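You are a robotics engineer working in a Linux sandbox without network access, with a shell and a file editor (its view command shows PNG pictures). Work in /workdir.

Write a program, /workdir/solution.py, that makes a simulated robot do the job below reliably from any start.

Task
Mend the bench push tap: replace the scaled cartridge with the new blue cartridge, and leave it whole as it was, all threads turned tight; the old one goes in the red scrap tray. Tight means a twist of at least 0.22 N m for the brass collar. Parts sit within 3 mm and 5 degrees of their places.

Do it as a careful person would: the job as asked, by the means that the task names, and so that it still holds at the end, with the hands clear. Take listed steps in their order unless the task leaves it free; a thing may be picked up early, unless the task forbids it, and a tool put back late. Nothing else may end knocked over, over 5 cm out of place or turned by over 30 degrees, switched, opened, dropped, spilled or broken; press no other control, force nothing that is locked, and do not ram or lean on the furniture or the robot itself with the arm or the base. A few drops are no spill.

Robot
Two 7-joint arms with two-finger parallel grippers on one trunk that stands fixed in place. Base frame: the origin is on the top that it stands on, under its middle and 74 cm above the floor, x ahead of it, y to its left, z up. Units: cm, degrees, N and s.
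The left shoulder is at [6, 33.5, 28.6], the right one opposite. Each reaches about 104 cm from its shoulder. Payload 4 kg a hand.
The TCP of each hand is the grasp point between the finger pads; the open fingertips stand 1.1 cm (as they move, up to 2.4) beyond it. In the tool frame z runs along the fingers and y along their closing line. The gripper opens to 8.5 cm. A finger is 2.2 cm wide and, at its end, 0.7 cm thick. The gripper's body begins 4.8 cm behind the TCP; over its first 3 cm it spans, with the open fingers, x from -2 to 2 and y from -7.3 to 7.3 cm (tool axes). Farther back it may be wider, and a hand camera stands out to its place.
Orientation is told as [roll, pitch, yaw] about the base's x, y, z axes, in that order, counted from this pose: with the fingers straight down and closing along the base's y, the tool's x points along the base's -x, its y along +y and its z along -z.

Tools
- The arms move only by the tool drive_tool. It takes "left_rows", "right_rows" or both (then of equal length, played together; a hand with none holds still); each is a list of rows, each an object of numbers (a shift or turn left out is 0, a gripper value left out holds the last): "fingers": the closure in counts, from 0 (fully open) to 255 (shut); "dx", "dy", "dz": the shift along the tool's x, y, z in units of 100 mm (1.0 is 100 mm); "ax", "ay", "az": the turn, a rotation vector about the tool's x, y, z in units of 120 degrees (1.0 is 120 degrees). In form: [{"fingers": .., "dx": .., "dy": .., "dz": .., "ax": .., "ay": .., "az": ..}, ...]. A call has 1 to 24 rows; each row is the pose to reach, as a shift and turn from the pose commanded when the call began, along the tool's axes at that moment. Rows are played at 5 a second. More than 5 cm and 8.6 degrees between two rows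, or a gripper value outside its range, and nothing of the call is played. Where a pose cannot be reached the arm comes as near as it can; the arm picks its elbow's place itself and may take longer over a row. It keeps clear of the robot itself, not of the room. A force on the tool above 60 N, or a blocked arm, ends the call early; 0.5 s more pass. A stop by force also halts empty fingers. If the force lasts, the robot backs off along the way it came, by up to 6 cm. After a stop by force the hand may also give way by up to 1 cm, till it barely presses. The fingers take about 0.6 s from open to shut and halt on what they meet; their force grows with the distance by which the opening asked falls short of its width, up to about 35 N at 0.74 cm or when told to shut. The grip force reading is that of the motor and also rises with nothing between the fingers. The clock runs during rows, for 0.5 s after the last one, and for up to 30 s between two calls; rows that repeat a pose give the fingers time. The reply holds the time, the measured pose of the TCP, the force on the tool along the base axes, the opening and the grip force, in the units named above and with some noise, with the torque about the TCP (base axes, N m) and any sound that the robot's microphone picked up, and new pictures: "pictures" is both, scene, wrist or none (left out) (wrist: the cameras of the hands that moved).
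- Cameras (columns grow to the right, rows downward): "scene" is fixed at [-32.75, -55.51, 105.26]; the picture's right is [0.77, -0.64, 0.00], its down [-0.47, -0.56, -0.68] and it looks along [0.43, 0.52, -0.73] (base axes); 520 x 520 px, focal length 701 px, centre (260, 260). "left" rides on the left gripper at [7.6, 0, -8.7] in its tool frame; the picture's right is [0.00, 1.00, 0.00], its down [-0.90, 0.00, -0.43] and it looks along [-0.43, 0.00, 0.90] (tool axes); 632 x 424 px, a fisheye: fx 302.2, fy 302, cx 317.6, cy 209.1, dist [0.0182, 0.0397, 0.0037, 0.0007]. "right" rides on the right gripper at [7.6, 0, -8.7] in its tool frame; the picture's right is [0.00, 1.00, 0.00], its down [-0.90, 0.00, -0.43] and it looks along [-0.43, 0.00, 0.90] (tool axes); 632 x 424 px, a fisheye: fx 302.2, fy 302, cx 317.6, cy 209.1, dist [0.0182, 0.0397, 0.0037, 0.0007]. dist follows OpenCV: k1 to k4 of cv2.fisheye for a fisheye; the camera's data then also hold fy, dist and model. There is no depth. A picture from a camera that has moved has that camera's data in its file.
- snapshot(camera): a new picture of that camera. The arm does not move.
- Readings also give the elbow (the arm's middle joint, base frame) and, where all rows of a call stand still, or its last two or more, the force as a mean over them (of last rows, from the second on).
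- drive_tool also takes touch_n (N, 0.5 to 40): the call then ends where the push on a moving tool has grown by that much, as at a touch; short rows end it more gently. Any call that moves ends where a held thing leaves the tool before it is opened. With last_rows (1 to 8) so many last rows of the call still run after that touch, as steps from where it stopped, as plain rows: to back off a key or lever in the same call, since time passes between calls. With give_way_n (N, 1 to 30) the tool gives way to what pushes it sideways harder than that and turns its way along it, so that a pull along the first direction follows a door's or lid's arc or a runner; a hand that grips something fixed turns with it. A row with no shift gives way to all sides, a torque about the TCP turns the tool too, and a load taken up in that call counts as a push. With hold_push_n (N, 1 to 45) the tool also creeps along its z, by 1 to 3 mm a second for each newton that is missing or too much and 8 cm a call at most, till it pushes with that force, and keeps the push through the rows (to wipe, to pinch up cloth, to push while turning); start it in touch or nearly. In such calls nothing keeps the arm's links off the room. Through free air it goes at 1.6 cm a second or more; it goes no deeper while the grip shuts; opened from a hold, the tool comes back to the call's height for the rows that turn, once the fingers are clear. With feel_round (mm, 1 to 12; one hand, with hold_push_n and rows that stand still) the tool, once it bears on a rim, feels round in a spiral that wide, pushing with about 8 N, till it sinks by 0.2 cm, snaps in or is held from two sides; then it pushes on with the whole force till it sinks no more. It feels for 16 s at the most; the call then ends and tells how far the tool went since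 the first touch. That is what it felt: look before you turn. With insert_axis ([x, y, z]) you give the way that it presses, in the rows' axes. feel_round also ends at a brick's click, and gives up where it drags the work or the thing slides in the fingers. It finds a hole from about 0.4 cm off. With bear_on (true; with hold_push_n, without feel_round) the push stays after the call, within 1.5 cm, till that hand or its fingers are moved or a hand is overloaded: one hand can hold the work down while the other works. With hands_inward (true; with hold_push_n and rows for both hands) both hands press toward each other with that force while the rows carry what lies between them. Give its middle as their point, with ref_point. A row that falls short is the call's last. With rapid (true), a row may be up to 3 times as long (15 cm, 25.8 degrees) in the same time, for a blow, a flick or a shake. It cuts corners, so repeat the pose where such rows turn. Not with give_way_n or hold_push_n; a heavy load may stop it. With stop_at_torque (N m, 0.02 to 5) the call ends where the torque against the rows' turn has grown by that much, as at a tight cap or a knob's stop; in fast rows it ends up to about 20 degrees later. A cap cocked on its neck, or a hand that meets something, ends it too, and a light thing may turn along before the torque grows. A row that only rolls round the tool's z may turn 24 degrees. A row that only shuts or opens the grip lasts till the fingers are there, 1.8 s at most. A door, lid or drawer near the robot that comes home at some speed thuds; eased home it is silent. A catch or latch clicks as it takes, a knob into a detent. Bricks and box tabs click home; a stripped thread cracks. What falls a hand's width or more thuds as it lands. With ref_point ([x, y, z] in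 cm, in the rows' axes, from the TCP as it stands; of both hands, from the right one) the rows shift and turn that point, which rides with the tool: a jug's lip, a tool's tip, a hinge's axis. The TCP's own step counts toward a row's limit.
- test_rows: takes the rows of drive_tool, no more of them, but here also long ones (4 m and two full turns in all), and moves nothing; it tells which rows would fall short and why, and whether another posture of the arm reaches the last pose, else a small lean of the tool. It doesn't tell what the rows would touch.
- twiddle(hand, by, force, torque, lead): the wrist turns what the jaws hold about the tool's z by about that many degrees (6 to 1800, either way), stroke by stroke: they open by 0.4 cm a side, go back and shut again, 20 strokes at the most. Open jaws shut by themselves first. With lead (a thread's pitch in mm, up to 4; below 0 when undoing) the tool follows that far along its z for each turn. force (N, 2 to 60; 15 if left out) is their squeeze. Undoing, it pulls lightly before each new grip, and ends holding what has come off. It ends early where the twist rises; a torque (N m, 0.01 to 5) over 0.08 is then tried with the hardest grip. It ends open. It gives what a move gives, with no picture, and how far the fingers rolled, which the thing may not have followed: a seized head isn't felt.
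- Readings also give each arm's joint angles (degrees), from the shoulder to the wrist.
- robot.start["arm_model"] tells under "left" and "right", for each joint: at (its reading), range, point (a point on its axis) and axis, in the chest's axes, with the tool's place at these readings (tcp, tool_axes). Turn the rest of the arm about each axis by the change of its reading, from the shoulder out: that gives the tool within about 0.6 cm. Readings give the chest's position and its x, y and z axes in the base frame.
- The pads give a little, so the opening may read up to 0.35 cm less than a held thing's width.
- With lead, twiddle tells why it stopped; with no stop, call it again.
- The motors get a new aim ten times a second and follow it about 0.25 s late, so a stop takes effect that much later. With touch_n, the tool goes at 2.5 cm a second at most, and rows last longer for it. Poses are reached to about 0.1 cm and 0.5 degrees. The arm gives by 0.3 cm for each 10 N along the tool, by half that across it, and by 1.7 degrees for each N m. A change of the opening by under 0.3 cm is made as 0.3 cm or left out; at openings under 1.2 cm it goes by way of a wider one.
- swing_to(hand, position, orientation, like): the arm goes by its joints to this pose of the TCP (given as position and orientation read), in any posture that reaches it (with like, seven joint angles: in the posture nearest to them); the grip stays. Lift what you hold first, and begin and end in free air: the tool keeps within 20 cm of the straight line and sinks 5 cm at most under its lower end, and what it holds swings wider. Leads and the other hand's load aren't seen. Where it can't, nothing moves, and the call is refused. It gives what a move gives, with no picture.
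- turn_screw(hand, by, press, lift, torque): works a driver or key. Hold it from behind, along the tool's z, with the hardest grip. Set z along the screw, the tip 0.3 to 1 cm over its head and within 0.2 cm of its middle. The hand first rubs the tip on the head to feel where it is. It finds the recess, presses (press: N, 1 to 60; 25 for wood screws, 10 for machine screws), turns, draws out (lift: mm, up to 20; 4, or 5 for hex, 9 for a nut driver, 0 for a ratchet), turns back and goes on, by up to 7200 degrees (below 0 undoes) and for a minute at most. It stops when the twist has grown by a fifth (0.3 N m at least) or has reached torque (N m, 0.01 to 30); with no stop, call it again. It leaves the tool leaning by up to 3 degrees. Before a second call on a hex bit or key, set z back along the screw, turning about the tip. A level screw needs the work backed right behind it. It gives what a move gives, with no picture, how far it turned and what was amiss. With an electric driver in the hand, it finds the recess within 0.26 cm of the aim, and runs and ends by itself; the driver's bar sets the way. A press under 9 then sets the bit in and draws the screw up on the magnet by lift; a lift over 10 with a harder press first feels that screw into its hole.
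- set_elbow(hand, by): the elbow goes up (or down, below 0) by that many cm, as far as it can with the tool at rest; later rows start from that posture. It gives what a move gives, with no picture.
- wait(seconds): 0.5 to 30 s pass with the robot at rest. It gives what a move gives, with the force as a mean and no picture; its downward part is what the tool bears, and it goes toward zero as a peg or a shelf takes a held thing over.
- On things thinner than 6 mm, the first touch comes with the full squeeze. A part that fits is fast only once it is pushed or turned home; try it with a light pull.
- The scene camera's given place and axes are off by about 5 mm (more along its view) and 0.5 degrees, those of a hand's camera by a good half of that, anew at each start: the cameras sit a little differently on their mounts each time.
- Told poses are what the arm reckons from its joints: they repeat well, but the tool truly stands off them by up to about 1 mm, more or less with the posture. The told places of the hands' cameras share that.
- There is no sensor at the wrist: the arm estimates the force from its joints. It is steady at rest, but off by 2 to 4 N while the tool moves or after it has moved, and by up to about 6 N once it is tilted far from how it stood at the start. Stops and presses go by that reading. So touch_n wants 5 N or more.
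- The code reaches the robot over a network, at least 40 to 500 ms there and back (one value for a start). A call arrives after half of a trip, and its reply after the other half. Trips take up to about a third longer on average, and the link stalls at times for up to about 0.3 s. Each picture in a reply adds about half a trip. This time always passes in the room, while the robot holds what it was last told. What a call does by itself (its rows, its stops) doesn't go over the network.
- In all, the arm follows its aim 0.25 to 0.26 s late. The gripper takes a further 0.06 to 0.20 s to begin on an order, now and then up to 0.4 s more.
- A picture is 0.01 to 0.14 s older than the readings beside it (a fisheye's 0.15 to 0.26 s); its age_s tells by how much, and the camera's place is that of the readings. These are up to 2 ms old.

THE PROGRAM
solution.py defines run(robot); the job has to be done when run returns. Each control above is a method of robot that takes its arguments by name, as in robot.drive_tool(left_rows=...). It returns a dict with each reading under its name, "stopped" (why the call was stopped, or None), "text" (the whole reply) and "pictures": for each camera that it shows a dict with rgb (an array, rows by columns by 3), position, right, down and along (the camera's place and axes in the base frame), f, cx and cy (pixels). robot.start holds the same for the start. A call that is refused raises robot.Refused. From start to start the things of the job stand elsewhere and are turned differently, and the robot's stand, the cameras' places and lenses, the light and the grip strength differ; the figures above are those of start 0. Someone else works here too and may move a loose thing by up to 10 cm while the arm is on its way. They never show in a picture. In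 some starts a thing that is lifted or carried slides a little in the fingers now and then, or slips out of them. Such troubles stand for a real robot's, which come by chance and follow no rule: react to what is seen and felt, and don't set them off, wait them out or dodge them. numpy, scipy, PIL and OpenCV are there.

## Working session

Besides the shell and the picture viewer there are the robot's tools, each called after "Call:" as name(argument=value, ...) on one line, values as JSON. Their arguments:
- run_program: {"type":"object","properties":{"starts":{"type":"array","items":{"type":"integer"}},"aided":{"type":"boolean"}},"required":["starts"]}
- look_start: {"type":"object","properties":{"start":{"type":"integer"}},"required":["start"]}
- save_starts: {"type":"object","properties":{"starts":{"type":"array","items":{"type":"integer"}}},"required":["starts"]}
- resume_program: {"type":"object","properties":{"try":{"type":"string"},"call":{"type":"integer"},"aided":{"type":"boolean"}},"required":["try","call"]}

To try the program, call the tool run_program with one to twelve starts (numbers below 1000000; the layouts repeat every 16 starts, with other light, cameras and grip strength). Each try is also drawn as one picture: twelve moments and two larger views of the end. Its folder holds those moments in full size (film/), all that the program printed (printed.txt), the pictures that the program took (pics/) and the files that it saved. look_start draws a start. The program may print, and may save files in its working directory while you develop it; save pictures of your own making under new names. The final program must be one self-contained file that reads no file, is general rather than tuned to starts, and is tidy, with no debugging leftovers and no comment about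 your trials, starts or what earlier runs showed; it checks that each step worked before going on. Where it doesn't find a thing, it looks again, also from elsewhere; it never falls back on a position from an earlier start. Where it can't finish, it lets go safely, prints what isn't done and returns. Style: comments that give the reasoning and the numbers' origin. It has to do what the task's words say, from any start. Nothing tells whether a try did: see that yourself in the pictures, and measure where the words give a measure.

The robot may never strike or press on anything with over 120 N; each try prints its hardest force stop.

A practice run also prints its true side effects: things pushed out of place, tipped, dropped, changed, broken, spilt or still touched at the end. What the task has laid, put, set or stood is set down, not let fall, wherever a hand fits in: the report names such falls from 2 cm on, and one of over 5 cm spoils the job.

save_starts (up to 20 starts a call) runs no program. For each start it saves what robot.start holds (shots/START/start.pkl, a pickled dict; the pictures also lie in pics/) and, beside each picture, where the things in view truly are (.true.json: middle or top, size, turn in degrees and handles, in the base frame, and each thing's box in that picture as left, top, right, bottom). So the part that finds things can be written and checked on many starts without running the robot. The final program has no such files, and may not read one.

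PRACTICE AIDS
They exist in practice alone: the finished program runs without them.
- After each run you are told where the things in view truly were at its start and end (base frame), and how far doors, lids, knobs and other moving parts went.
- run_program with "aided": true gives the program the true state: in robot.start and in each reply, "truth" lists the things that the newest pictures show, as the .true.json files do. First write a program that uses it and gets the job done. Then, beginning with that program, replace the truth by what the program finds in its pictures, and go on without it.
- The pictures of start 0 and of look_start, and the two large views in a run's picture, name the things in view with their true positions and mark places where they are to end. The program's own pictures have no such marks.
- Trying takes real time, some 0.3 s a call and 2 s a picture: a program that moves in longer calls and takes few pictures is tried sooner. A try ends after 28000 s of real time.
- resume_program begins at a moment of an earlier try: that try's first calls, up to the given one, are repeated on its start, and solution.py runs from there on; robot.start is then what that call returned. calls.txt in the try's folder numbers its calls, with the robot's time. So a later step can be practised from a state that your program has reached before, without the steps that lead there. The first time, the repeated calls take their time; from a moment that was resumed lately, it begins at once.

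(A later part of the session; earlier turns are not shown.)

```bash
cd /workdir; ls; ls runs | tail -20; wc -l src/*.py; cat dev/build.sh
```

```text
dev
pics
runs
shots
solution.py
src
src_aided
start0
030_start205
030_start206
030_start207
030_start208
030_start209
030_start210
030_start211
030_start212
030_start213
030_start214
030_start215
030_start33
031_start216
031_start217
031_start218
031_start219
031_start220
031_start221
031_start222
031_start223
  153 src/10_head.py
  216 src/20_arm.py
  298 src/30_bench.py
  331 src/40_eyes.py
  475 src/50_job.py
 1473 total
#!/bin/sh
# build.sh dev [extra file] | final
cd /workdir
if [ "$1" = final ]; then
  cat src/10_head.py src/20_arm.py src/30_bench.py src/40_eyes.py src/50_job.py | grep -v '^ *\(TRACE\|NOTE\|SAVE\)(' > solution.py
else
  cat src/10_head.py dev/trace.py src/20_arm.py src/30_bench.py src/40_eyes.py src/50_job.py $2 > solution.py
fi
python -c "import ast;ast.parse(open('solution.py').read())"; wc -l solution.py
```

```bash
cd /workdir; cat src/10_head.py src/20_arm.py
```

```text
"""Mend the bench push tap: cap off, collar off, cartridges swapped, collar tight, cap on.

Everything is found with the hand cameras, by laying a drawn outline over the picture. The cap and
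the collar wait on the bench beside the tap, and each move is checked by touch or by another look.

Lengths are in cm, angles in degrees, and places in the base frame unless a name says otherwise.
"""
from dataclasses import dataclass
from functools import partial
from itertools import chain, islice, product, tee

import cv2
import numpy as np
from scipy.optimize import least_squares
from scipy.spatial.transform import Rotation

UP = np.array([0.0, 0.0, 1.0])


class GiveUp(Exception):
    """A step cannot be done; the message says why."""


class Mishap(Exception):
    """A step went wrong in a way that another go may mend; the message says how."""


def unit(v):
    return v / np.linalg.norm(v, axis=-1, keepdims=True)


def level(bearing):
    """The level unit vector with this bearing."""
    turn = np.radians(bearing)
    return np.stack([np.cos(turn), np.sin(turn), 0 * turn], -1)


def tilted(tilt, bearing):
    """The unit vector that leans from the vertical toward a bearing."""
    return np.sin(np.radians(tilt)) * level(bearing) + np.cos(np.radians(tilt)) * UP


def bearing_of(v):
    return float(np.degrees(np.arctan2(v[1], v[0])))


def wrap(degrees):
    return (degrees + 180.0) % 360.0 - 180.0


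def level_distance(a, b):
    return float(np.linalg.norm((a - b)[:2]))


# ----------------------------------------------------------------------------------- the parts

# Colours as the hand cameras show them, in units of the green of the bench's wood. A material has
# two: where it faces the ceiling, and where it faces sideways (there, metal mirrors the wood).
WOOD = (1.22, 1.0, 0.73)
PAPER, RED, PLATE_BLUE = (1.27, 1.25, 1.15), (1.35, 0.44, 0.4), (0.5, 0.8, 1.13)
CHROME = (1.3, 1.3, 1.3), (0.95, 0.75, 0.52)
BEVEL = CHROME[0], CHROME[0]
DOT = (0.55, 0.75, 1.3), (0.35, 0.4, 0.7)
BRASS = (1.45, 1.15, 0.38), (0.65, 0.42, 0.16)
BLUE = (0.22, 0.43, 0.95), (0.2, 0.27, 0.55)
SCALE = (0.85, 0.66, 0.4), (0.55, 0.4, 0.24)
VERDIGRIS = (0.7, 0.8, 0.5), (0.45, 0.45, 0.27)


@dataclass(frozen=True)
class Part:
    """A round part of the tap. Heights count from its foot; all were measured in pictures."""
    name: str
    shape: tuple        # its pieces: low, high, outer radius, bore radius, material
    grip_width: float   # what the fingers read when they hold it
    tips_z: float       # how far down its side the fingertips go
    seat_z: float       # its foot's height over the bench when it is home in the tap
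    mark: tuple         # the patch of colour that gives it away: height, radius, colour
    lying_tilt: float = 90.0

    @property
    def height(self):
        return self.shape[-1][1]

    @property
    def radius(self):
        return max(piece[2] for piece in self.shape)


def cartridge(name, body, stem, mark):
    """Only the neck stands out of the tap, so the tips stay 0.2 over the flange. Lying, it rests on
    the flange and the barrel's end, which lifts the stem by 6 degrees."""
    shape = ((0.1, 3.5, 1.2, 0, body), (3.5, 3.75, 1.55, 0, body), (3.75, 5.25, 0.9, 0, body),
             (5.25, 6.27, 0.4, 0, stem))
    return Part(name, shape, 1.8, 3.95, 7.4, mark, 84.0)


CAP = Part("chrome cap", ((0, 4.7, 2.4, 2.1, CHROME), (4.7, 5.07, 2.15, 0, BEVEL), (5.07, 5.1, 0.8, 0, DOT)),
           4.75, 1.45, 9.5, (2.8, 2.0, CHROME[0]))
# The wider tap body is right under the collar, so the tips stay 0.2 over its foot.
COLLAR = Part("brass collar", ((0.05, 1.85, 2.02, 1.7, BRASS), (1.85, 2.1, 1.88, 0.98, BRASS)),
              3.98, 0.2, 9.6, (1.05, 1.8, BRASS[0]))
OLD = cartridge("scaled cartridge", SCALE, VERDIGRIS, (5.8, 0.45, VERDIGRIS[0]))
NEW = cartridge("blue cartridge", BLUE, BRASS, (2.8, 1.3, BLUE[0]))

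NECK_TOP = 10.9     # of the tap's threaded neck
PITCH = 0.15        # of its right-hand thread
THREAD = 1080.0     # three turns from where the collar takes to its seat


@dataclass
class Place:
    """Where a thing is: the middle of its foot and the direction from there to its top."""
    foot: np.ndarray
    axis: np.ndarray

    @property
    def tilt(self):
        return float(np.degrees(np.arccos(np.clip(self.axis[2], -1, 1))))

    @property
    def standing(self):
        """On either end."""
        return not 10 < self.tilt < 170

    @property
    def lying(self):
        return 45 < self.tilt < 135

    def point(self, height):
        return self.foot + height * self.axis

    def in_tool(self, pose):
        return Place((self.foot - pose.at) @ pose.axes, self.axis @ pose.axes)

    def in_base(self, pose):
        return Place(pose.at + pose.axes @ self.foot, pose.axes @ self.axis)

    def differs(self, other, by=0.7):
        """The default is what the open fingers leave room for; a turn of 8 degrees counts as much."""
        return np.linalg.norm(self.point(1.5) - other.point(1.5)) + 5 * np.linalg.norm(self.axis - other.axis) > by

    def frame(self):
        """Three square directions as rows, the last one along the axis."""
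        side = unit(np.cross(self.axis, [0.3, 0.5, 0.8]))
        return np.array([side, np.cross(self.axis, side), self.axis])


def resting(part, ground, tilt=0.0, bearing=0.0):
    """A part at rest with its middle over a point of the ground, its top tilted toward a bearing."""
    axis = tilted(tilt, bearing)
    height = part.radius if abs(axis[2]) < 0.5 else part.height / 2
    return Place(ground + height * UP - part.height / 2 * axis, axis)


# ------------------------------------------------------------------------------------ the arms

FINGERS_DOWN = np.diag([-1.0, 1.0, -1.0])   # the tool's axes at roll = pitch = yaw = 0
WIDEST = 8.5
SLACK = 2.0     # the fingers pass a part 1 cm off on either side
EMPTY = 0.4     # even a cartridge that has slid down to its stem keeps the fingers 0.8 apart
CAMERA = np.array([7.6, 0.0, -8.7])     # in the tool frame
ELBOW_UP = [-35, 0, 0, 80, 0, 100, 100]     # roughly, the joint angles of either arm at its rest
EASY_WINDING = 60.0     # of the wrist: over the tap, this keeps the camera off both the spout and the leaflet


@dataclass
class Pose:
    """A pose of the TCP. Its yaw is not wrapped, so it also tells how far the wrist is wound."""
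    at: np.ndarray
    angles: np.ndarray

    def __post_init__(self):
        self.at = np.array(self.at, float)
        self.angles = np.array(self.angles, float)
        self.axes = Rotation.from_euler("xyz", self.angles, degrees=True).as_matrix() @ FINGERS_DOWN

    @property
    def yaw(self):
        return self.angles[2]

    @property
    def leans(self):
        return abs(self.angles[1]) > 5

    def upright(self):
        return Pose(self.at, [0, 0, self.yaw])

    def shifted(self, by):
        return Pose(self.at + by, self.angles)

    def at_height(self, z):
        return Pose([self.at[0], self.at[1], z], self.angles)

    def is_near(self, other):
        return np.linalg.norm(self.at - other.at) < 2 and np.abs(self.angles - other.angles).max() < 8

    def turned(self, by, rise=0.0):
        return Pose(self.at + rise * UP, self.angles + [0, 0, by])

    def toward(self, other, share):
        return Pose(self.at + share * (other.at - self.at),
                    self.angles + share * (other.angles - self.angles))


def between(a, b, step, turn_step):
    """Poses from a (left out) to b, at most these steps apart."""
    count = max(np.linalg.norm(b.at - a.at) / step, np.linalg.norm(b.angles - a.angles) / turn_step, 1)
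    count = int(np.ceil(count))
    return [a.toward(b, k / count) for k in range(1, count + 1)]


def tip_reach(opening):
    """How far the fingertips stand beyond the TCP: they swing on links 5.7 long, from 1.1 to 2.4."""
    return 1.1 + 0.92 * (np.sqrt(5.715 ** 2 - (opening / 2 - 0.49) ** 2) - 4.304)


class Arm:
    """One arm, moved to poses in the base frame."""

    def __init__(self, robot, side):
        self.robot, self.side = robot, side
        self.sign = 1.0 if side == "left" else -1.0
        model = robot.start["arm_model"][side]
        self.shoulder = np.array(model["point"][1]) + robot.start["chest position"]
        self.hand_length = np.linalg.norm(np.subtract(model["tcp"], model["point"][5]))
        self.aim = Pose(robot.start[side + "_position"], robot.start[side + "_orientation"])
        self.camera_error = np.zeros(6)
        self.held = None    # the part in the fingers
        self.taken = self.grip = None   # its place in the tool frame when it was gripped, and now
        self.missed = []    # poses that it has failed to get to
        self.read(robot.start)

    def read(self, reply):
        self.reply = reply
        angles = np.array(reply[self.side + "_orientation"], float)
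        angles[2] = self.aim.yaw + wrap(angles[2] - self.aim.yaw)
        self.pose = Pose(reply[self.side + "_position"], angles)
        self.width = reply[self.side + "_width"]

    @property
    def load(self):
        """The held part's place in the base frame."""
        return self.grip.in_base(self.pose)

    def heard(self, sound):
        return any(line.startswith("heard") and sound in line for line in self.reply["text"].splitlines())

    def look(self):
        self.read(self.robot.wait(seconds=0.5))     # a picture is up to 0.26 s old, and must show the hand at rest
        reply = self.robot.snapshot(camera=self.side)
        SAVE(self, reply)
        return Picture(reply["pictures"][self.side], self.pose, self.width, self.camera_error)

    def rows(self, poses):
        rows = []
        for pose in poses:
            shift = self.aim.axes.T @ (pose.at - self.aim.at) / 10
            turn = Rotation.from_matrix(self.aim.axes.T @ pose.axes).as_rotvec(degrees=True) / 120
            rows.append(dict(zip(("dx", "dy", "dz", "ax", "ay", "az"), map(float, (*shift, *turn)))))
        return rows

    def play(self, poses, **options):
        """Drive through closely spaced poses. Returns why it stopped early, or None."""
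        while poses:
            # Rows count from the aim at the call's start: keep each call under half a turn.
            count = 1
            while count < min(len(poses), 24) and abs(poses[count].yaw - self.aim.yaw) < 170:
                count += 1
            reply = self.robot.drive_tool(**{self.side + "_rows": self.rows(poses[:count])}, **options)
            self.aim, poses = poses[count - 1], poses[count:]
            self.read(reply)
            stopped = reply["stopped"] or ("out of reach" if "out of reach" in reply["text"] else None)
            if stopped or "hold_push_n" in options:
                self.aim = self.pose
            TRACE(self, "play", options)
            self.check_grip()
            if stopped:
                return stopped
        return None

    def check_grip(self):
        if self.held and (self.width < EMPTY or "left the tool" in (self.reply["stopped"] or "")):
            self.held = None
            raise Mishap("it slipped out of the fingers")

    def swing(self, goal):
        """Go by the joints, into the posture with the elbow up. False if the robot finds no way."""
        try:
            reply = self.robot.swing_to(hand=self.side, position=goal.at.tolist(),
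                                        orientation=wrap(goal.angles).tolist(), like=ELBOW_UP)
        except self.robot.Refused:
            return False
        self.aim = goal
        self.read(reply)
        if reply["stopped"]:
            self.aim = self.pose
        TRACE(self, "swing")
        self.check_grip()
        return True

    def go(self, *waypoints, step=3.0, turn_step=8.0, **options):
        """Straight lines through the waypoints, resting at each so that no corner is cut."""
        poses, last = [], self.aim
        for point in waypoints:
            poses += between(last, point, step, turn_step) + [point]
            last = point
        return self.play(poses[:-1], **options)

    def feel(self, goal, newtons=8.0):
        """Creep to the goal. True if something was touched on the way."""
        return self.go(goal, step=0.5, touch_n=newtons) is not None

    def settle(self, goal):
        """Go to a near pose in free air, then make up for what the joints' friction leaves over."""
        self.go(goal, step=1.0)
        for _ in range(2):
            if np.linalg.norm((self.pose.at - goal.at)[:2]) < 0.05 and np.abs(self.pose.angles - goal.angles).max() < 0.4:
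                break
            self.aim = self.aim.toward(self.pose, 0.7)
            self.go(goal)

    def can_go(self, *waypoints):
        """Ask the robot whether these straight lines are in reach and clear of itself."""
        for step in (12.0, 25.0):   # as fine as 24 rows allow
            poses = [pose for leg in zip((self.aim, *waypoints), waypoints) for pose in between(*leg, step, 2 * step)]
            if len(poses) <= 24:
                break
        return "every row is in reach" in self.robot.test_rows(**{self.side + "_rows": self.rows(poses)})["text"]

    def fingers(self, opening):
        """Set the opening; 0 is the hardest grip."""
        self.held = None
        closure = 255 * max(1 - opening / WIDEST, 0)
        self.read(self.robot.drive_tool(**{self.side + "_rows": [{"fingers": closure}]}))
        TRACE(self, "fingers", opening)

    def grasp(self, part, anyhow=False):
        """Shut the fingers. True if they stopped at this part's width, or else, if that will do, on any of it."""
        self.fingers(0)
        if abs(self.width - part.grip_width) < 0.25 or anyhow and self.width > 1.5:
            self.held = part
        return self.held is not None

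    def squared(self, place):
        """The grip on a part seen at this place: the pads centre it and lie flat on its sides, or on its ends."""
        part, grip = self.held, place.in_tool(self.pose)
        slant, half = abs(grip.axis[1]), part.height / 2
        on_ends = slant > 0.95 or slant > 0.3 and abs(self.width - part.height) < abs(self.width - part.grip_width)
        axis = unit(grip.axis * ([0, 1, 0] if on_ends else [1, 0, 1]))
        return Place(grip.point(half) * [1, 0, 1] - half * axis, axis)

    def winding(self, pose):
        """The last joint's angle with the elbow upright: 180 where the camera faces the shoulder."""
        reach = pose.at - self.hand_length * pose.axes[:, 2] - self.shoulder
        return 180 + self.sign * (np.degrees(np.arctan2(reach[1], reach[0])) - pose.yaw)

    def reaches(self, pose):
        """The elbow folds to 145 degrees, which keeps the wrist 24.3 from the shoulder, and near
        the last joint's end (175) the arm swings its elbow down among the things on the bench."""
        reach = pose.at - self.hand_length * pose.axes[:, 2] - self.shoulder
        return (25.3 < np.linalg.norm(reach) < 70 and abs(self.winding(pose)) < 150
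                and not any(map(pose.is_near, self.missed)))

    def yaw_for(self, at, winding):
        return self.sign * (self.winding(Pose(at, [0, 0, 0])) - winding)

    def yaws(self, at):
        return [self.yaw_for(at, winding) for winding in range(-135, 136, 15)]
```

```bash
cd /workdir; cat src/30_bench.py
```

```text
# ---------------------------------------------------------------------- the bench and free room

TRAY_SIZE = (13.0, 11.0, 3.2)
TRAY_FLOOR = 0.4
PLATE_SIZE = (9.0, 12.0, 0.5)   # the tap's blue plate; the spout runs along its short side
SPOUT = ((2.0, 5.5), (9.5, 8.0))    # its two ends: how far out from the tap's axis, and how high
LEAFLET_RISE = (14.0, 26.5)     # how far its top edge is behind and above its bottom edge
LEAFLET_WIDTH = 42.0
WORK_AREA = ((-2.0, 40.0), (-34.0, 34.0))    # x and y: the bench top between the two arms


def box(middle, axes, size):
    """A solid, as the function that gives the distance of points from it (below 0 inside)."""
    def distance(points):
        out = np.abs((points - middle) @ axes.T) - np.array(size) / 2
        return np.linalg.norm(np.maximum(out, 0), axis=-1) + np.minimum(out.max(-1), 0)
    return distance


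def block(place, size):
    """An upright box whose first side runs along the place's level axis."""
    return box(place.foot + size[2] / 2 * UP, np.array([place.axis, np.cross(UP, place.axis), UP]), size)


def rod(start, end, radius):
    start, end = np.array(start, float), np.array(end, float)
    axis, length = unit(end - start), np.linalg.norm(end - start)

    def distance(points):
        offset = points - (start + end) / 2
        along = offset @ axis
        out = np.stack([np.abs(along) - length / 2,
                        np.linalg.norm(offset - along[..., None] * axis, axis=-1) - radius], -1)
        return np.linalg.norm(np.maximum(out, 0), axis=-1) + np.minimum(out.max(-1), 0)
    return distance


# The robot's own fixed pieces: the trunk's foot, bar and mast, and the two arms' columns.
ROBOT_SOLIDS = [rod([0, 0, 0], [0, 0, 8.5], 4.9), box([-3.0, 0, 9.7], np.eye(3), (19.0, 4.8, 2.8)),
                rod([-0.8, 0, 11], [-13, 0, 60], 1.9),
                rod([6, 33.5, 0], [6, 33.5, 45], 5.5), rod([6, -33.5, 0], [6, -33.5, 45], 5.5)]


def hand_points(opening):
    """Points about 1 cm apart over the hand's outline, in the tool frame."""
    tip, half = tip_reach(opening), opening / 2
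    # From the fingertip back: z, outer y, half thickness in x.
    outline = np.array([[-9.5, 7.0, 2.0], [-6.5, max(6.3, half + 3.1), 2.0], [tip - 5.0, half + 3.3, 2.0],
                        [tip - 3.8, half + 2.2, 1.6], [tip - 3.0, half + 1.4, 1.15], [tip, half + 0.8, 1.15]])
    points = []
    for z in np.linspace(-9.5, tip, 14):
        outer, thick = (np.interp(z, outline[:, 0], outline[:, k]) for k in (1, 2))
        inner = half if z > -4.8 else 0.0
        for y in np.linspace(inner, outer, 2 + int(outer - inner)):
            points += [(x, s * y, z) for x in (-thick, 0, thick) for s in (-1, 1)]
    for z in (-7.8, -9, -11, -14, -18, -23):
        points += [(4.0 if z > -14 else 4.7) * level(a) + z * UP for a in range(0, 360, 20)]
    # The hand camera, the box opposite to it, and the white module behind the camera.
    for xs, ys, zs in (((5, 7.5, 10), (-2, 0, 2), (-7, -9.5, -12)), ((-5, -8), (-2.5, 0, 2.5), (-8, -10.5, -13)),
                       ((5, 8), (-5, -2.5, 0, 2.5, 5), (-13.5, -17))):
        points += [(x, y, z) for x in xs for y in ys for z in zs]
    return np.array(points)


def part_points(part, place):
    """Points over a part's outline."""
    ring = level(np.arange(0, 360, 30)) @ place.frame()
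    return np.vstack([place.point(height) + radius * ring
                      for low, high, radius, _, _ in part.shape for height in (low, (low + high) / 2, high)])


def part_solids(part, place):
    return [rod(place.point(low), place.point(high), radius) for low, high, radius, _, _ in part.shape]


def clearance(solids, points, poses):
    """The least distance to the solids of points that ride with the tool through these poses."""
    cloud = np.concatenate([pose.at + points @ pose.axes.T for pose in poses])
    return min(solid(cloud).min() for solid in solids)


class Bench:
    """What is known of the things on the bench."""

    def __init__(self):
        # Each of these three is a Place with a level axis: along the spout, along the tray's long
        # side, and from the middle of the leaflet's bottom edge toward its back.
        self.tap = self.tray = self.leaflet = None
        self.places = {}    # of the parts that are not in a hand
        self.phantoms = []  # places where the wanted part seemed to be, and was not
        self.vacated = None     # where the part in the hand was taken from

    def seat(self, part):
        return Place(self.tap.foot + part.seat_z * UP, UP)

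    def on_tap(self, place):
        return 6 < place.foot[2] < 13.5 and level_distance(place.foot, self.tap.foot) < 2.5

    def in_tray(self, point):
        return self.tray is not None and block(self.tray, TRAY_SIZE)(np.array([*point[:2], 1.0])) < 0

    def ground(self, point):
        """The point of the bench top, the tray's floor or the tap's plate that lies under a point."""
        on_plate = block(self.tap, PLATE_SIZE)(np.array([*point[:2], 0.25])) < 0
        return np.array([*point[:2], TRAY_FLOOR if self.in_tray(point) else PLATE_SIZE[2] if on_plate else 0.0])

    def put_to_rest(self, part, place):
        """Where a part that is let go at this place comes to rest."""
        tilt = part.lying_tilt if place.lying else 0.0 if place.tilt < 90 else 180.0
        return resting(part, self.ground(place.point(part.height / 2)), tilt, bearing_of(place.axis))

    def solids(self, without=()):
        """All that a hand could run into, but for these parts."""
        solids = list(ROBOT_SOLIDS)
        if self.tap is not None:
            foot, out = self.tap.foot, self.tap.axis
            solids += [block(self.tap, PLATE_SIZE), block(self.tap, (6.0, 6.0, 3.0)),
                       rod(foot, foot + CAP.seat_z * UP, 2.4), rod(foot, foot + NECK_TOP * UP, 1.6),
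                       rod(*(foot + reach * out + height * UP for reach, height in SPOUT), 1.1),
                       rod(foot + 10.6 * out + 4.8 * UP, foot + 10.2 * out + 8.8 * UP, 1.6)]
        if self.tray is not None:
            for k in range(4):
                out, deep, wide = level(bearing_of(self.tray.axis) + 90 * k), TRAY_SIZE[k % 2], TRAY_SIZE[1 - k % 2]
                solids.append(block(Place(self.tray.point(0) + (deep / 2 - 0.2) * out, out), (0.4, wide, TRAY_SIZE[2])))
        if self.leaflet is not None:
            rise = LEAFLET_RISE[0] * self.leaflet.axis + LEAFLET_RISE[1] * UP
            along = np.cross(UP, self.leaflet.axis)
            back = np.cross(along, unit(rise))
            solids.append(box(self.leaflet.foot + 8 * back, np.array([unit(rise), along, back]),
                              (2 * np.linalg.norm(rise), LEAFLET_WIDTH, 16)))
        for part, place in self.places.items():
            if part not in without:
                solids += part_solids(part, place)
        return solids

    def may_be(self, part, place):
        """Not at a phantom, nor inside a known thing, whose edges its outline has only borrowed."""
        if not all(place.differs(phantom, by=2.0) for phantom in self.phantoms):
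            return False
        return self.on_tap(place) or min(solid(part_points(part, place)).min() for solid in self.solids([part])) > -0.9

    def free_spots(self, in_tray):
        """Points of the tray, or else of the bench top: the roomiest first, and of those the nearest."""
        spots = np.array(list(product(*(np.arange(*limits, 1.0) for limits in WORK_AREA), [0.0])))
        room = np.min([solid(spots + height * UP) for solid in self.solids() for height in (0.3, 3, 8)], axis=0)
        room = np.minimum(room, spots[:, 0] - WORK_AREA[0][0])    # behind that, the bench ends
        distance = np.linalg.norm(spots - self.tap.foot, axis=1)
        inside = block(self.tray, TRAY_SIZE)(spots + UP) < 0
        order = np.argsort(0.08 * distance - np.minimum(room, 7.0))
        wanted = (inside == in_tray) & (room > 3.0) & (in_tray | (distance < 25))
        return [self.ground(spot) for spot in spots[order[wanted[order]]][:240:3]]


# ------------------------------------------------------------------------ choosing grips and ways

RISE = 7.5  # from a grip to its hover: the fingertips then pass over any loose part
CEILING = 34.0  # with the TCP there, any load passes over the leaflet, the tallest thing on the bench
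HALF_TURNS = 180 * np.arange(-3, 4)
LEANS = np.arange(-40, 51, 10)  # the tool's pitch; any more, and the camera or the box opposite meets the bench


def signed_tilt(place, yaw):
    return np.degrees(np.arctan2(place.axis @ level(yaw), place.axis[2]))


def grip_angle(grip):
    """How far a held part's axis is turned about the closing line, from pointing up the fingers."""
    return np.degrees(np.arctan2(grip.axis[0], -grip.axis[2]))


def grip_for(part, angle):
    """The place in the tool frame at which to hold a part at that angle.

    The pinch is 1 cm behind the fingertips. A slanting fingertip dips one corner, 1.1 off its
    middle, so the pinch goes that much farther up the part."""
    sin, cos = np.sin(np.radians(angle)), np.cos(np.radians(angle))
    axis, height = np.array([sin, 0, -cos]), part.tips_z + abs(cos) + 1.1 * abs(sin)
    if abs(angle) > 120:
        height = part.height - height
    return Place((tip_reach(part.grip_width) - 1.0) * UP - height * axis, axis)


def by_ends(grip):
    return abs(grip.axis[1]) > 0.5


def opening_for(part, slant):
    """For a part whose axis has that share along the closing line."""
    return min(part.grip_width * np.sqrt(max(1 - slant ** 2, 0)) + part.height * abs(slant) + SLACK, WIDEST)


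def pose_for(grip, place, yaw):
    """The tool's pose, with its closing line level, that brings a part so held to a place."""
    lean = 0.0 if by_ends(grip) else wrap(grip_angle(grip) + signed_tilt(place, yaw))
    pose = Pose(place.foot, [0, np.clip(lean, LEANS[0], LEANS[-1]), yaw])
    return pose.shifted(-pose.axes @ grip.foot)


def landing_tilt(part, grip):
    """The least tilt at which a part so held can be put to rest; it rights itself by 7 degrees."""
    if by_ends(grip):
        return part.lying_tilt
    return next(tilt for tilt in (0, part.lying_tilt, -part.lying_tilt, 180)
                if LEANS[0] - 7 <= wrap(grip_angle(grip) + tilt) <= LEANS[-1] + 7)


def ranked(bench, part, candidates, hand, least_room=0.4):
    """Of (cost, arm, pose), those in reach with room for the hand's points on the way down, the best first.

    A cm of room, up to 2.5, is worth 20 degrees of lean, and a clear view of the part from above
    or from close by a little less each. A half-wound wrist breaks ties."""
    solids, body, options = bench.solids([part]), hand[hand[:, 2] < -4], []
    for cost, arm, pose in candidates:
        way = [pose.shifted(height * UP) for height in np.linspace(0, RISE, 4)]
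        if arm.reaches(way[0]) and arm.reaches(way[-1]) and pose.at[2] + min(body @ pose.axes[2]) > 0.7:
            room = clearance(solids, hand, way)
            if room > least_room:
                for rise in (0 * UP, RISE * pose.axes[2]):
                    sight = np.linspace(CAMERA + rise, [0, 0, 2], 12)[:9]
                    cost += 0.8 * (clearance(solids, sight, [pose]) < 0.8)
                cost += 0.05 * abs(pose.angles[1]) - min(room, 2.5) + 0.002 * abs(arm.winding(pose) - EASY_WINDING)
                options.append((cost, arm, pose))
    return sorted(options, key=lambda option: option[0])


def approaches(bench, part, place, arms):
    """Ways to take a part, with the first of these arms if that is as good.

    A fallen part is taken with the tool leaning one way, so that leaning the other way rights it by
    a quarter turn. The scrap needs no righting."""
    candidates = []
    for arm in arms:
        yaws = arm.yaws(place.foot) if place.standing else bearing_of(place.axis) + HALF_TURNS
        for yaw, lean in product(yaws, LEANS):
            angle = wrap(lean - signed_tilt(place, yaw))
            if not (place.lying and abs(angle) > 100):
                grip = grip_for(part, angle)
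                cost = 0.3 * (arm is not arms[0]) + abs(landing_tilt(part, grip)) / 15 * (part is not OLD)
                candidates.append((cost, arm, pose_for(grip, place, yaw)))
    return ranked(bench, part, candidates, hand_points(part.grip_width + SLACK))


def last_resorts(bench, part, place, arms):
    """Ways to take a part that lies too near something for any of those.

    The hand may then lean either way, and take it by its ends, or aslant so that the shutting
    fingers turn it. The pinch is 0.35 over its axis, which keeps the fingertips off the bench."""
    for slant in (0, 90, 30, -30, 60, -60) if place.lying else ():
        pinch = place.point(part.height / 2 if slant == 90 else np.mean(part.shape[0][:2])) + 0.35 * UP
        poses = [Pose(pinch, [0, lean, yaw]) for yaw in bearing_of(place.axis) + slant + HALF_TURNS for lean in LEANS]
        poses = [pose.shifted((1.0 - tip_reach(part.grip_width)) * pose.axes[:, 2]) for pose in poses]
        # Nothing else may lie between the fingers, so their whole sweep has to be free.
        sweep = np.linspace(opening_for(part, np.sin(np.radians(slant))), 3.8, 4)
        yield from ranked(bench, part, product([0.0], arms, poses), np.vstack([hand_points(width) for width in sweep]))


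def landings(bench, arm, arms):
    """Ways to set the held part down: the scrap in the tray, any other part beside the tap.

    One that has to be laid on its side goes where one of these arms should then be able to stand
    it up, and so not back where it came from."""
    part, grip = arm.held, arm.grip
    tilt, hand = landing_tilt(part, grip), hand_points(min(arm.width + SLACK, WIDEST))

    def can_be_righted(place):
        best = approaches(bench, part, place, arms)[:1]
        return any(landing_tilt(part, place.in_tool(pose)) == 0 for _, _, pose in best)

    for least_room, spot in product((2.0, 0.4), bench.free_spots(in_tray=part is OLD)):
        poses = [pose_for(grip, resting(part, spot, tilt, yaw + 90 * grip.axis[1]), yaw) for yaw in arm.yaws(spot)]
        for option in ranked(bench, part, product([0.0], [arm], poses), hand, least_room)[:8]:
            place = grip.in_base(option[2])
            if tilt == 0 or part is OLD or place.differs(bench.vacated, by=5.0) and can_be_righted(place):
                yield option


def route(bench, arm, goal):
    """Up, across and down, no higher than it takes for hand and load to clear everything by 2 cm.

    A leaning hand is set upright for the crossing: high up, the wrist cannot bend that far."""
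    solids, points = bench.solids(), hand_points(arm.width)
    if arm.held:
        points = np.vstack([points, part_points(arm.held, arm.grip)])

    def clear_leg(start, end):
        for height in np.arange(min(max(start.at[2], end.at[2]), CEILING), CEILING + 1.0, 2.0):
            leg = [pose.at_height(max(height, pose.at[2])) for pose in (start, end)]
            poses = between(*leg, 1.5, 8.0)
            if all(arm.reaches(pose) for pose in poses[2:]) and clearance(solids, points, poses) > 2.0:
                break
        return leg

    leaving = clear_leg(arm.aim, arm.aim.upright()) if arm.aim.leans else []
    arriving = clear_leg(goal, goal.upright())[::-1] if goal.leans else []
    crossing = clear_leg(leaving[1] if leaving else arm.aim, arriving[0] if arriving else goal)
    return leaving + crossing + arriving + [goal]
```

```bash
cd /workdir; cat src/40_eyes.py
```

```text
# -------------------------------------------------------------------------------------- seeing

# How well a drawn outline agrees with a picture, from 0 to 1. Bare wood gives under 0.15 and
# clutter up to 0.35; a part gives 0.4 to 0.9, but from 0.2 in shade or against its own colour.
FAINT, SEEN, SURE = 0.18, 0.27, 0.4


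def tone(colour):
    """Two colour differences and a little of the brightness.

    Shade and mirrored things change a metal's brightness severalfold but hardly its hue, so the
    differences are divided by most of the brightness (not by all, or dark noise would count)."""
    red, green, blue = np.moveaxis(np.asarray(colour, np.float32), -1, 0)
    bright = (red + green + blue) / 3 + 0.08
    return np.stack([(red - green) / bright ** 0.6, (blue - green) / bright ** 0.6, 0.2 * np.log(bright)], -1)


@dataclass
class Outline:
    """The edges that a thing should show: points on them, the direction across each as the camera
    sees it, and the change of tone in that direction."""
    points: np.ndarray
    across: np.ndarray
    steps: np.ndarray


def crest(place, eye):
    """The bearing, in a lying part's frame, of the line of its wall that mirrors the ceiling into the eye."""
    frame = place.frame()
    return bearing_of(level(bearing_of(frame @ (eye - place.foot))) + level(bearing_of(frame @ UP)))


def colours_seen(part, place, eye, points, backdrop):
    """The colour that each ray from the eye through a point meets first.

    The ends of a standing part face the ceiling; of a lying one, its wall does for 45 degrees to
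    either side of the crest. A bore is nearly black inside, or dim if its wide end faces up."""
    frame, top = place.frame(), level(crest(place, eye))
    eye, ray = frame @ (eye - place.foot), (points - eye) @ frame.T
    a, b = (ray[:, :2] ** 2).sum(1), ray[:, :2] @ eye[:2]

    def within(radius):
        root = np.sqrt(np.maximum(b * b - a * (eye[:2] @ eye[:2] - radius ** 2), 0))
        return (-b - root) / a, (-b + root) / a

    nearest, mouth, seen = np.full(len(ray), np.inf), np.full(len(ray), np.inf), np.tile(backdrop, (len(ray), 1))
    for low, high, radius, bore, material in part.shape:
        first, last = np.sort((np.array([low, high]) - eye[2]) / ray[:, 2:], axis=1).T
        (wall_in, wall_out), (bore_in, bore_out) = within(radius), within(bore)
        in_bore = (bore_in < first) & (first < bore_out)
        mouth = np.where(in_bore, np.minimum(mouth, first), mouth)
        enter = np.where(in_bore, bore_out, np.maximum(wall_in, first))
        hit = (enter < np.minimum(wall_out, last)) & (enter < nearest)
        lit = np.where(enter == first, not place.lying, place.lying & ((eye + enter[:, None] * ray) @ top > 0.7071 * radius))
        nearest[hit], seen[hit] = enter[hit], np.where(lit[hit, None], *material)
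    seen[mouth < nearest] = np.multiply(part.shape[0][4][0], 0.33 if place.tilt > 135 else 0.06)
    return seen


def part_outline(part, place, eye, backdrop=WOOD):
    """Of all the rims and flanks of a part's pieces, those across which the colour changes."""
    frame, top = place.frame(), crest(place, eye)
    toward = frame @ (eye - place.foot)
    points, tangents = [], []
    for low, high, outer, bore, _ in part.shape:
        for radius in filter(None, (outer, bore)):
            ring = level(np.arange(0, 360, 14 / radius))
            points += [radius * ring + low * UP, radius * ring + high * UP]
            tangents += [np.cross(UP, ring)] * 2
        graze = np.degrees(np.arccos(min(outer / np.hypot(*toward[:2]), 1)))
        heights = np.arange(low + 0.12, high, 0.25)[:, None] * UP
        for bearing in (bearing_of(toward) - graze, bearing_of(toward) + graze, top - 45, top + 45):
            points.append(outer * level(bearing) + heights)
            tangents.append(0 * heights + UP)
    points = place.foot + np.vstack(points) @ frame
    across = unit(np.cross(np.vstack(tangents) @ frame, points - eye))
    ahead, behind = (tone(colours_seen(part, place, eye, points + nudge * across, backdrop))
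                     for nudge in (0.003, -0.003))
    edge = (ahead != behind).any(1)
    return Outline(points[edge], across[edge], (ahead - behind)[edge])


def dot_outline(place, eye):
    """The rim of the blue dot on the cap's top."""
    ring = level(np.arange(0, 360, 8))
    points = place.foot + CAP.shape[-1][2] * ring
    return Outline(points, unit(np.cross(np.cross(UP, ring), points - eye)), 0 * ring + tone(DOT[0]) - tone(CHROME[0]))


def straight_outline(lines, eye):
    """Straight edges (start, end, colour) with that colour on their left and wood on their right."""
    points, across, steps = [], [], []
    for start, end, colour in lines:
        along = np.linspace(start, end, int(np.linalg.norm(end - start) / 0.7) + 2)[1:-1]
        points.append(along)
        across.append(unit(np.cross(end - start, along - eye)))
        steps.append(0 * along + tone(colour) - tone(WOOD))
    return Outline(np.vstack(points), np.vstack(across), np.vstack(steps))


def box_sides(place, size, colour, eye):
    """A box's silhouette: the foot of the sides that face the eye, and the top of the others."""
    for k in range(4):
        out = level(bearing_of(place.axis) + 90 * k)
        middle, half = place.foot + size[k % 2] / 2 * out, size[1 - k % 2] / 2 * np.cross(UP, out)
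        if (eye - middle) @ out < 0:
            middle = middle + size[2] * UP
        yield middle - half, middle + half, colour


def tray_outline(place, eye):
    return straight_outline(box_sides(place, TRAY_SIZE, RED, eye), eye)


def tap_outline(place, eye):
    """The plate, and the spout's flanks to tell its front from its back."""
    root, tip = (place.point(reach) + height * UP for reach, height in SPOUT)
    middle, flank = (root + tip) / 2, 0.8 * np.cross(UP, place.axis)
    return straight_outline([*box_sides(place, PLATE_SIZE, PLATE_BLUE, eye), (middle - flank, tip - flank, CHROME[0]),
                             (tip + flank, middle + flank, CHROME[0])], eye)


def leaflet_outline(place, eye):
    """Its bottom edge and the lowest third of its sides."""
    half = LEAFLET_WIDTH / 2 * np.cross(UP, place.axis)
    rise = (LEAFLET_RISE[0] * place.axis + LEAFLET_RISE[1] * UP) / 3
    corners = [place.foot + half + rise, place.foot + half, place.foot - half, place.foot - half + rise]
    return straight_outline([(start, end, PAPER) for start, end in zip(corners, corners[1:])], eye)


def shift(vector, cost=0.0):
    """A way in which a thing may be off its guess, at its farthest, and the agreement that costs."""
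    return np.array([*vector, 0, 0, 0, cost])


def turn(vector, cost=0.0):
    return np.array([0, 0, 0, *vector, cost])


def sideways(span):
    return [shift([span, 0, 0]), shift([0, span, 0])]


class Picture:
    """A hand camera's picture, with the camera's place corrected by its mounting error."""

    def __init__(self, shot, pose, opening, error):
        self.shot, self.pose, self.opening = shot, pose, opening
        self.correct(error)
        # The wood fills much of any picture and serves as the card for exposure and colour cast.
        rgb = shot["rgb"].astype(np.float32) + 4
        red, green, blue = np.moveaxis(rgb, -1, 0)
        wood = (red > 1.08 * green) & (red < 1.45 * green) & (blue > 0.6 * green) & (blue < 0.85 * green) & (green > 50)
        card = np.median(rgb[wood] if wood.sum() > 500 else rgb.reshape(-1, 3), axis=0)
        self.tones = tone(cv2.GaussianBlur(rgb, (0, 0), 0.7) * np.float32(WOOD / card))

    def correct(self, error):
        told = np.array([self.shot[name] for name in ("right", "down", "along")]).T
        self.eye = self.shot["position"] + told @ error[:3]
        self.axes = told @ Rotation.from_rotvec(error[3:6], degrees=True).as_matrix()

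    def pixels(self, points):
        """OpenCV's fisheye model."""
        local = (points - self.eye) @ self.axes
        off = np.hypot(local[..., 0], local[..., 1]) + 1e-9
        angle = np.arctan2(off, local[..., 2])
        bent = angle * np.polyval([*self.shot["dist"][::-1], 1.0], angle ** 2)
        return (local[..., :2] * (bent / off)[..., None] * (self.shot["f"], self.shot["fy"])
                + (self.shot["cx"], self.shot["cy"]))

    def tones_at(self, points):
        """For a table of points."""
        return cv2.remap(self.tones, self.pixels(points).astype(np.float32), None, cv2.INTER_LINEAR,
                         borderMode=cv2.BORDER_REPLICATE)

    def shows(self, points, solids):
        """Which points are in the frame and hidden neither by the gripper nor by these solids."""
        pixels = self.pixels(points)
        framed = ((pixels > 3) & (pixels < np.array(self.tones.shape[1::-1]) - 4)).all(-1)
        sight = points + (np.linspace(0.1, 0.9, 24) ** 2)[:, None, None] * (self.eye - points)
        x, y, z = np.moveaxis((sight - self.pose.at) @ self.pose.axes, -1, 0)
        finger = (np.abs(np.abs(y) - self.opening / 2 - 0.6) < 0.65) & (z < tip_reach(self.opening) + 0.1)
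        hidden = (finger & (np.abs(x) < 1.25)) | ((z < -4.8) & (np.abs(x) < 2.0) & (np.abs(y) < 7.3))
        for solid in solids:
            hidden |= solid(sight) < 0
        return framed & ~hidden.any(0)

    def agreement(self, points, outline, weights, reach):
        """For each row of an outline's points: the share of its steps that the picture shows."""
        size = np.linalg.norm(outline.steps, axis=1)
        change = self.tones_at(points + reach * outline.across) - self.tones_at(points - reach * outline.across)
        found = np.clip((change * outline.steps).sum(-1) / size, -0.2 * size, size)
        # A thing that is mostly hidden must not pass on the little that shows.
        return found @ weights / max(size @ weights, 0.6 * size.sum())

    def match(self, draw, guess, ways, solids=(), pivot=0.0, reach=0.25):
        """Move a thing in these ways until its outline fits best. Returns (agreement, place).

        Tones are compared `reach` to either side of each edge, and the places tried are about that
        far apart; both shrink from round to round. Turns are about the point `pivot` up the axis."""
        ways, place = np.array(ways), guess
        best, span = np.zeros(len(ways)), np.ones(len(ways))
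        for share in (1.0, 0.55, 0.3, 0.25):
            outline, middle = draw(place, self.eye), place.point(pivot)
            weights = self.shows(outline.points, solids)
            lever = np.linalg.norm(outline.points - middle, axis=1).max()
            travel = np.linalg.norm(ways[:, :3], axis=1) + lever * np.radians(np.linalg.norm(ways[:, 3:6], axis=1))
            counts = np.clip(np.ceil(span * travel / (share * reach)), 2, 24 // len(ways)).astype(int)
            tries = np.stack(np.meshgrid(*map(np.linspace, -span, span, 2 * counts + 1)), -1).reshape(-1, len(ways))
            moves = tries @ ways[:, :6]
            points = ((outline.points - middle) @ Rotation.from_rotvec(-moves[:, 3:], degrees=True).as_matrix()
                      + middle + moves[:, None, :3])
            merit = self.agreement(points, outline, weights, share * reach) - (best + tries) ** 2 @ ways[:, 6]
            best, span = best + tries[np.argmax(merit)], span / counts
            axis = Rotation.from_rotvec(best @ ways[:, 3:6], degrees=True).apply(guess.axis)
            place = Place(guess.point(pivot) + best @ ways[:, :3] - pivot * axis, axis)
        outline = draw(place, self.eye)
        # The lens blurs an edge over a pixel and a half.
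        reach = 0.4 * reach + 1.5 * np.linalg.norm(place.foot - self.eye) / self.shot["f"]
        return self.agreement(outline.points[None], outline, self.shows(outline.points, solids), reach)[0], place

    def patches(self, colour, height, radius, solids=()):
        """Middles of the patches of this colour in a level plane of the work area, the best first."""
        cell = 0.4
        grid = np.stack(np.meshgrid(*(np.arange(*limits, cell) for limits in WORK_AREA), [height]), -1)[:, :, 0]
        off, *others = (np.linalg.norm(self.tones_at(grid) - tone(known), axis=-1) for known in (colour, WOOD, PLATE_BLUE))
        like = np.exp(-(off / 0.6 / np.linalg.norm(tone(colour) - tone(WOOD))) ** 2) * (off <= np.min(others, axis=0))
        like = cv2.GaussianBlur(like, (0, 0), 0.6 * radius / cell)
        peak = (like == cv2.dilate(like, np.ones((7, 7)))) & (like > 0.15)
        middles = grid[peak][np.argsort(-like[peak])]
        return middles[self.shows(middles, solids)][:6]

    def find_tap(self):
        """Its body splits the plate's blue in two, so a patch may be half a plate off the axis."""
        return best_of(self.match(tap_outline, Place(patch * [1, 1, 0], level(bearing)),
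                                  sideways(6.0) + [turn(25 * UP)], reach=0.9)
                       for patch in self.patches(PLATE_BLUE, PLATE_SIZE[2], 4.0)[:3] for bearing in range(0, 360, 45))

    def find_tray(self):
        return best_of(self.match(tray_outline, Place(patch * [1, 1, 0], level(bearing)),
                                  sideways(2.5) + [turn(25 * UP)], reach=0.8)
                       for patch in self.patches(RED, TRAY_SIZE[2] / 2, 5.0)[:2] for bearing in range(0, 180, 45))

    def find_leaflet(self):
        """It stands somewhere along the far side of the work area, facing the robot."""
        return best_of(self.match(leaflet_outline, Place(np.array([x, y, 0.0]), level(0.0)),
                                  [shift([7, 0, 0]), shift([0, 12, 0]), turn(20 * UP)], reach=1.2)
                       for x in (24, 36) for y in (-11, 11))

    def likeness(self, part, place, solids):
        """The share of the area within a part's outline that has about the expected tone."""
        middle, steps = place.point(part.height / 2), np.arange(-3.6, 3.7, 0.3)
        grid = middle + np.array(list(product(steps, steps))) @ Place(middle, unit(middle - self.eye)).frame()[:2]
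        colours = colours_seen(part, place, self.eye, grid, WOOD)
        inside = (colours != WOOD).any(1)
        off = np.linalg.norm(self.tones_at(grid[None, inside])[0] - tone(colours[inside]), axis=1)
        shown = self.shows(grid[inside] + part.radius * unit(self.eye - middle), solids)
        return np.exp(-(off / 0.25) ** 2) @ shown / max(shown.sum(), 1)

    def refine(self, part, guess, span, bench):
        """Fit a part at rest near a guess. Only a tipped one has a bearing to be found."""
        solids, ways = bench.solids([part]), sideways(span) + [turn(25 * UP)] * (not guess.standing)
        draw = partial(part_outline, part, backdrop=RED if bench.in_tray(guess.point(part.height / 2)) else WOOD)
        agreement, place = self.match(draw, guess, ways, solids, part.mark[0])
        return agreement * np.sqrt(self.likeness(part, place, solids)), place

    def in_hand(self, part, taken, solids):
        """Fit a held part, which may since have slid down by up to 2.4 cm and tipped by 5 degrees.

        It does not move sideways, and a step that way looks much like a slide, so that costs more."""
        closing = self.pose.axes[:, 1]
        ways = [shift(1.4 * UP), shift(0.3 * np.cross(closing, UP), 0.3), turn(5 * closing, 0.15)]
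        return self.match(partial(part_outline, part), Place(taken.foot - UP, taken.axis), ways, solids, part.tips_z + 1)

    def on_tap(self, part, bench):
        """Fit a part's height on the tap's axis, from 0.4 under its seat to 2.8 over it."""
        guess = Place(bench.seat(part).foot + 1.2 * UP, UP)
        return self.match(partial(part_outline, part), guess, [shift(1.6 * UP)], bench.solids([part]))

    def search(self, part, bench):
        """The best fit of a part anywhere: on the tap, or standing, upside down or lying beside it."""
        solids, (height, radius, colour) = bench.solids([part]), part.mark
        # What falls on the tap drops nearly home, or hangs half tipped on the cartridge's stem.
        # The bare tap fits either fairly well, so only a sure fit counts there.
        seat = bench.seat(part).foot
        guesses = [Place(seat + 0.3 * UP, UP)] + [Place(seat + 1.6 * UP, tilted(43, way)) for way in range(0, 360, 45)]
        fits = [fit for fit in (self.refine(part, guess, 0.6, bench) for guess in guesses) if fit[0] > SURE]
        for tilt, bearings in ((0, [0]), (180, [0]), (part.lying_tilt, range(0, 360, 45))):
            plane = resting(part, 0 * UP, tilt).point(height)[2] + radius / 2
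            for patch, bearing in product(self.patches(colour, plane, radius, solids), bearings):
                guess = resting(part, bench.ground(patch), tilt, bearing)
                guess.foot[:2] += (patch - guess.point(height))[:2]
                agreement, place = self.refine(part, guess, 0.5 + 0.6 * radius, bench)
                if part is CAP and tilt == 0:   # but for the dot, its two ends look much alike
                    dot = Place(place.point(CAP.height), UP)
                    agreement = min(agreement, self.match(dot_outline, dot, sideways(0.4))[0])
                fits.append((agreement, place))
            if part is OLD and tilt < 180:  # the tray's red swamps its small mark, so all of the tray is tried
                for x, y, bearing in product((-3, 0, 3), (-3, 0, 3), bearings):
                    guess = resting(part, bench.tray.foot + [x, y, TRAY_FLOOR], tilt, bearing)
                    fits.append(self.refine(part, guess, 1.5, bench))
        return best_of(fit for fit in fits if bench.may_be(part, fit[1]))


def best_of(fits):
    return max(fits, key=lambda fit: fit[0], default=(0.0, None))


def mounting_error(pictures, dot):
    """Fit a hand camera's mounting error, and the place of the cap's dot, to pictures of that dot.

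    Returns the error (shift and turn in the camera's axes) and the dot. The mount is told to be
    off by about 0.3 cm and 0.3 degrees; that is weighed against half a pixel for each sighting."""
    sightings = []
    for picture in pictures:
        agreement, seen = picture.match(dot_outline, Place(dot, UP), sideways(1.6))
        if agreement > SEEN / 2:    # a lamp's glare can bleach most of the dot
            sightings.append((picture, picture.pixels(seen.foot)))
    if len(sightings) < 4:
        raise GiveUp("the dot on the tap's cap was not found")

    def misses(unknowns):
        for picture, _ in sightings:
            picture.correct(unknowns[:6])
        place = np.array([*unknowns[6:], dot[2]])
        return np.hstack([picture.pixels(place) - pixel for picture, pixel in sightings] + [unknowns[:6] * 0.5 / 0.3])

    found = least_squares(misses, [0, 0, 0, 0, 0, 0, *dot[:2]], loss="soft_l1", f_scale=1.5).x
    return found[:6], np.array([*found[6:], dot[2]])
```

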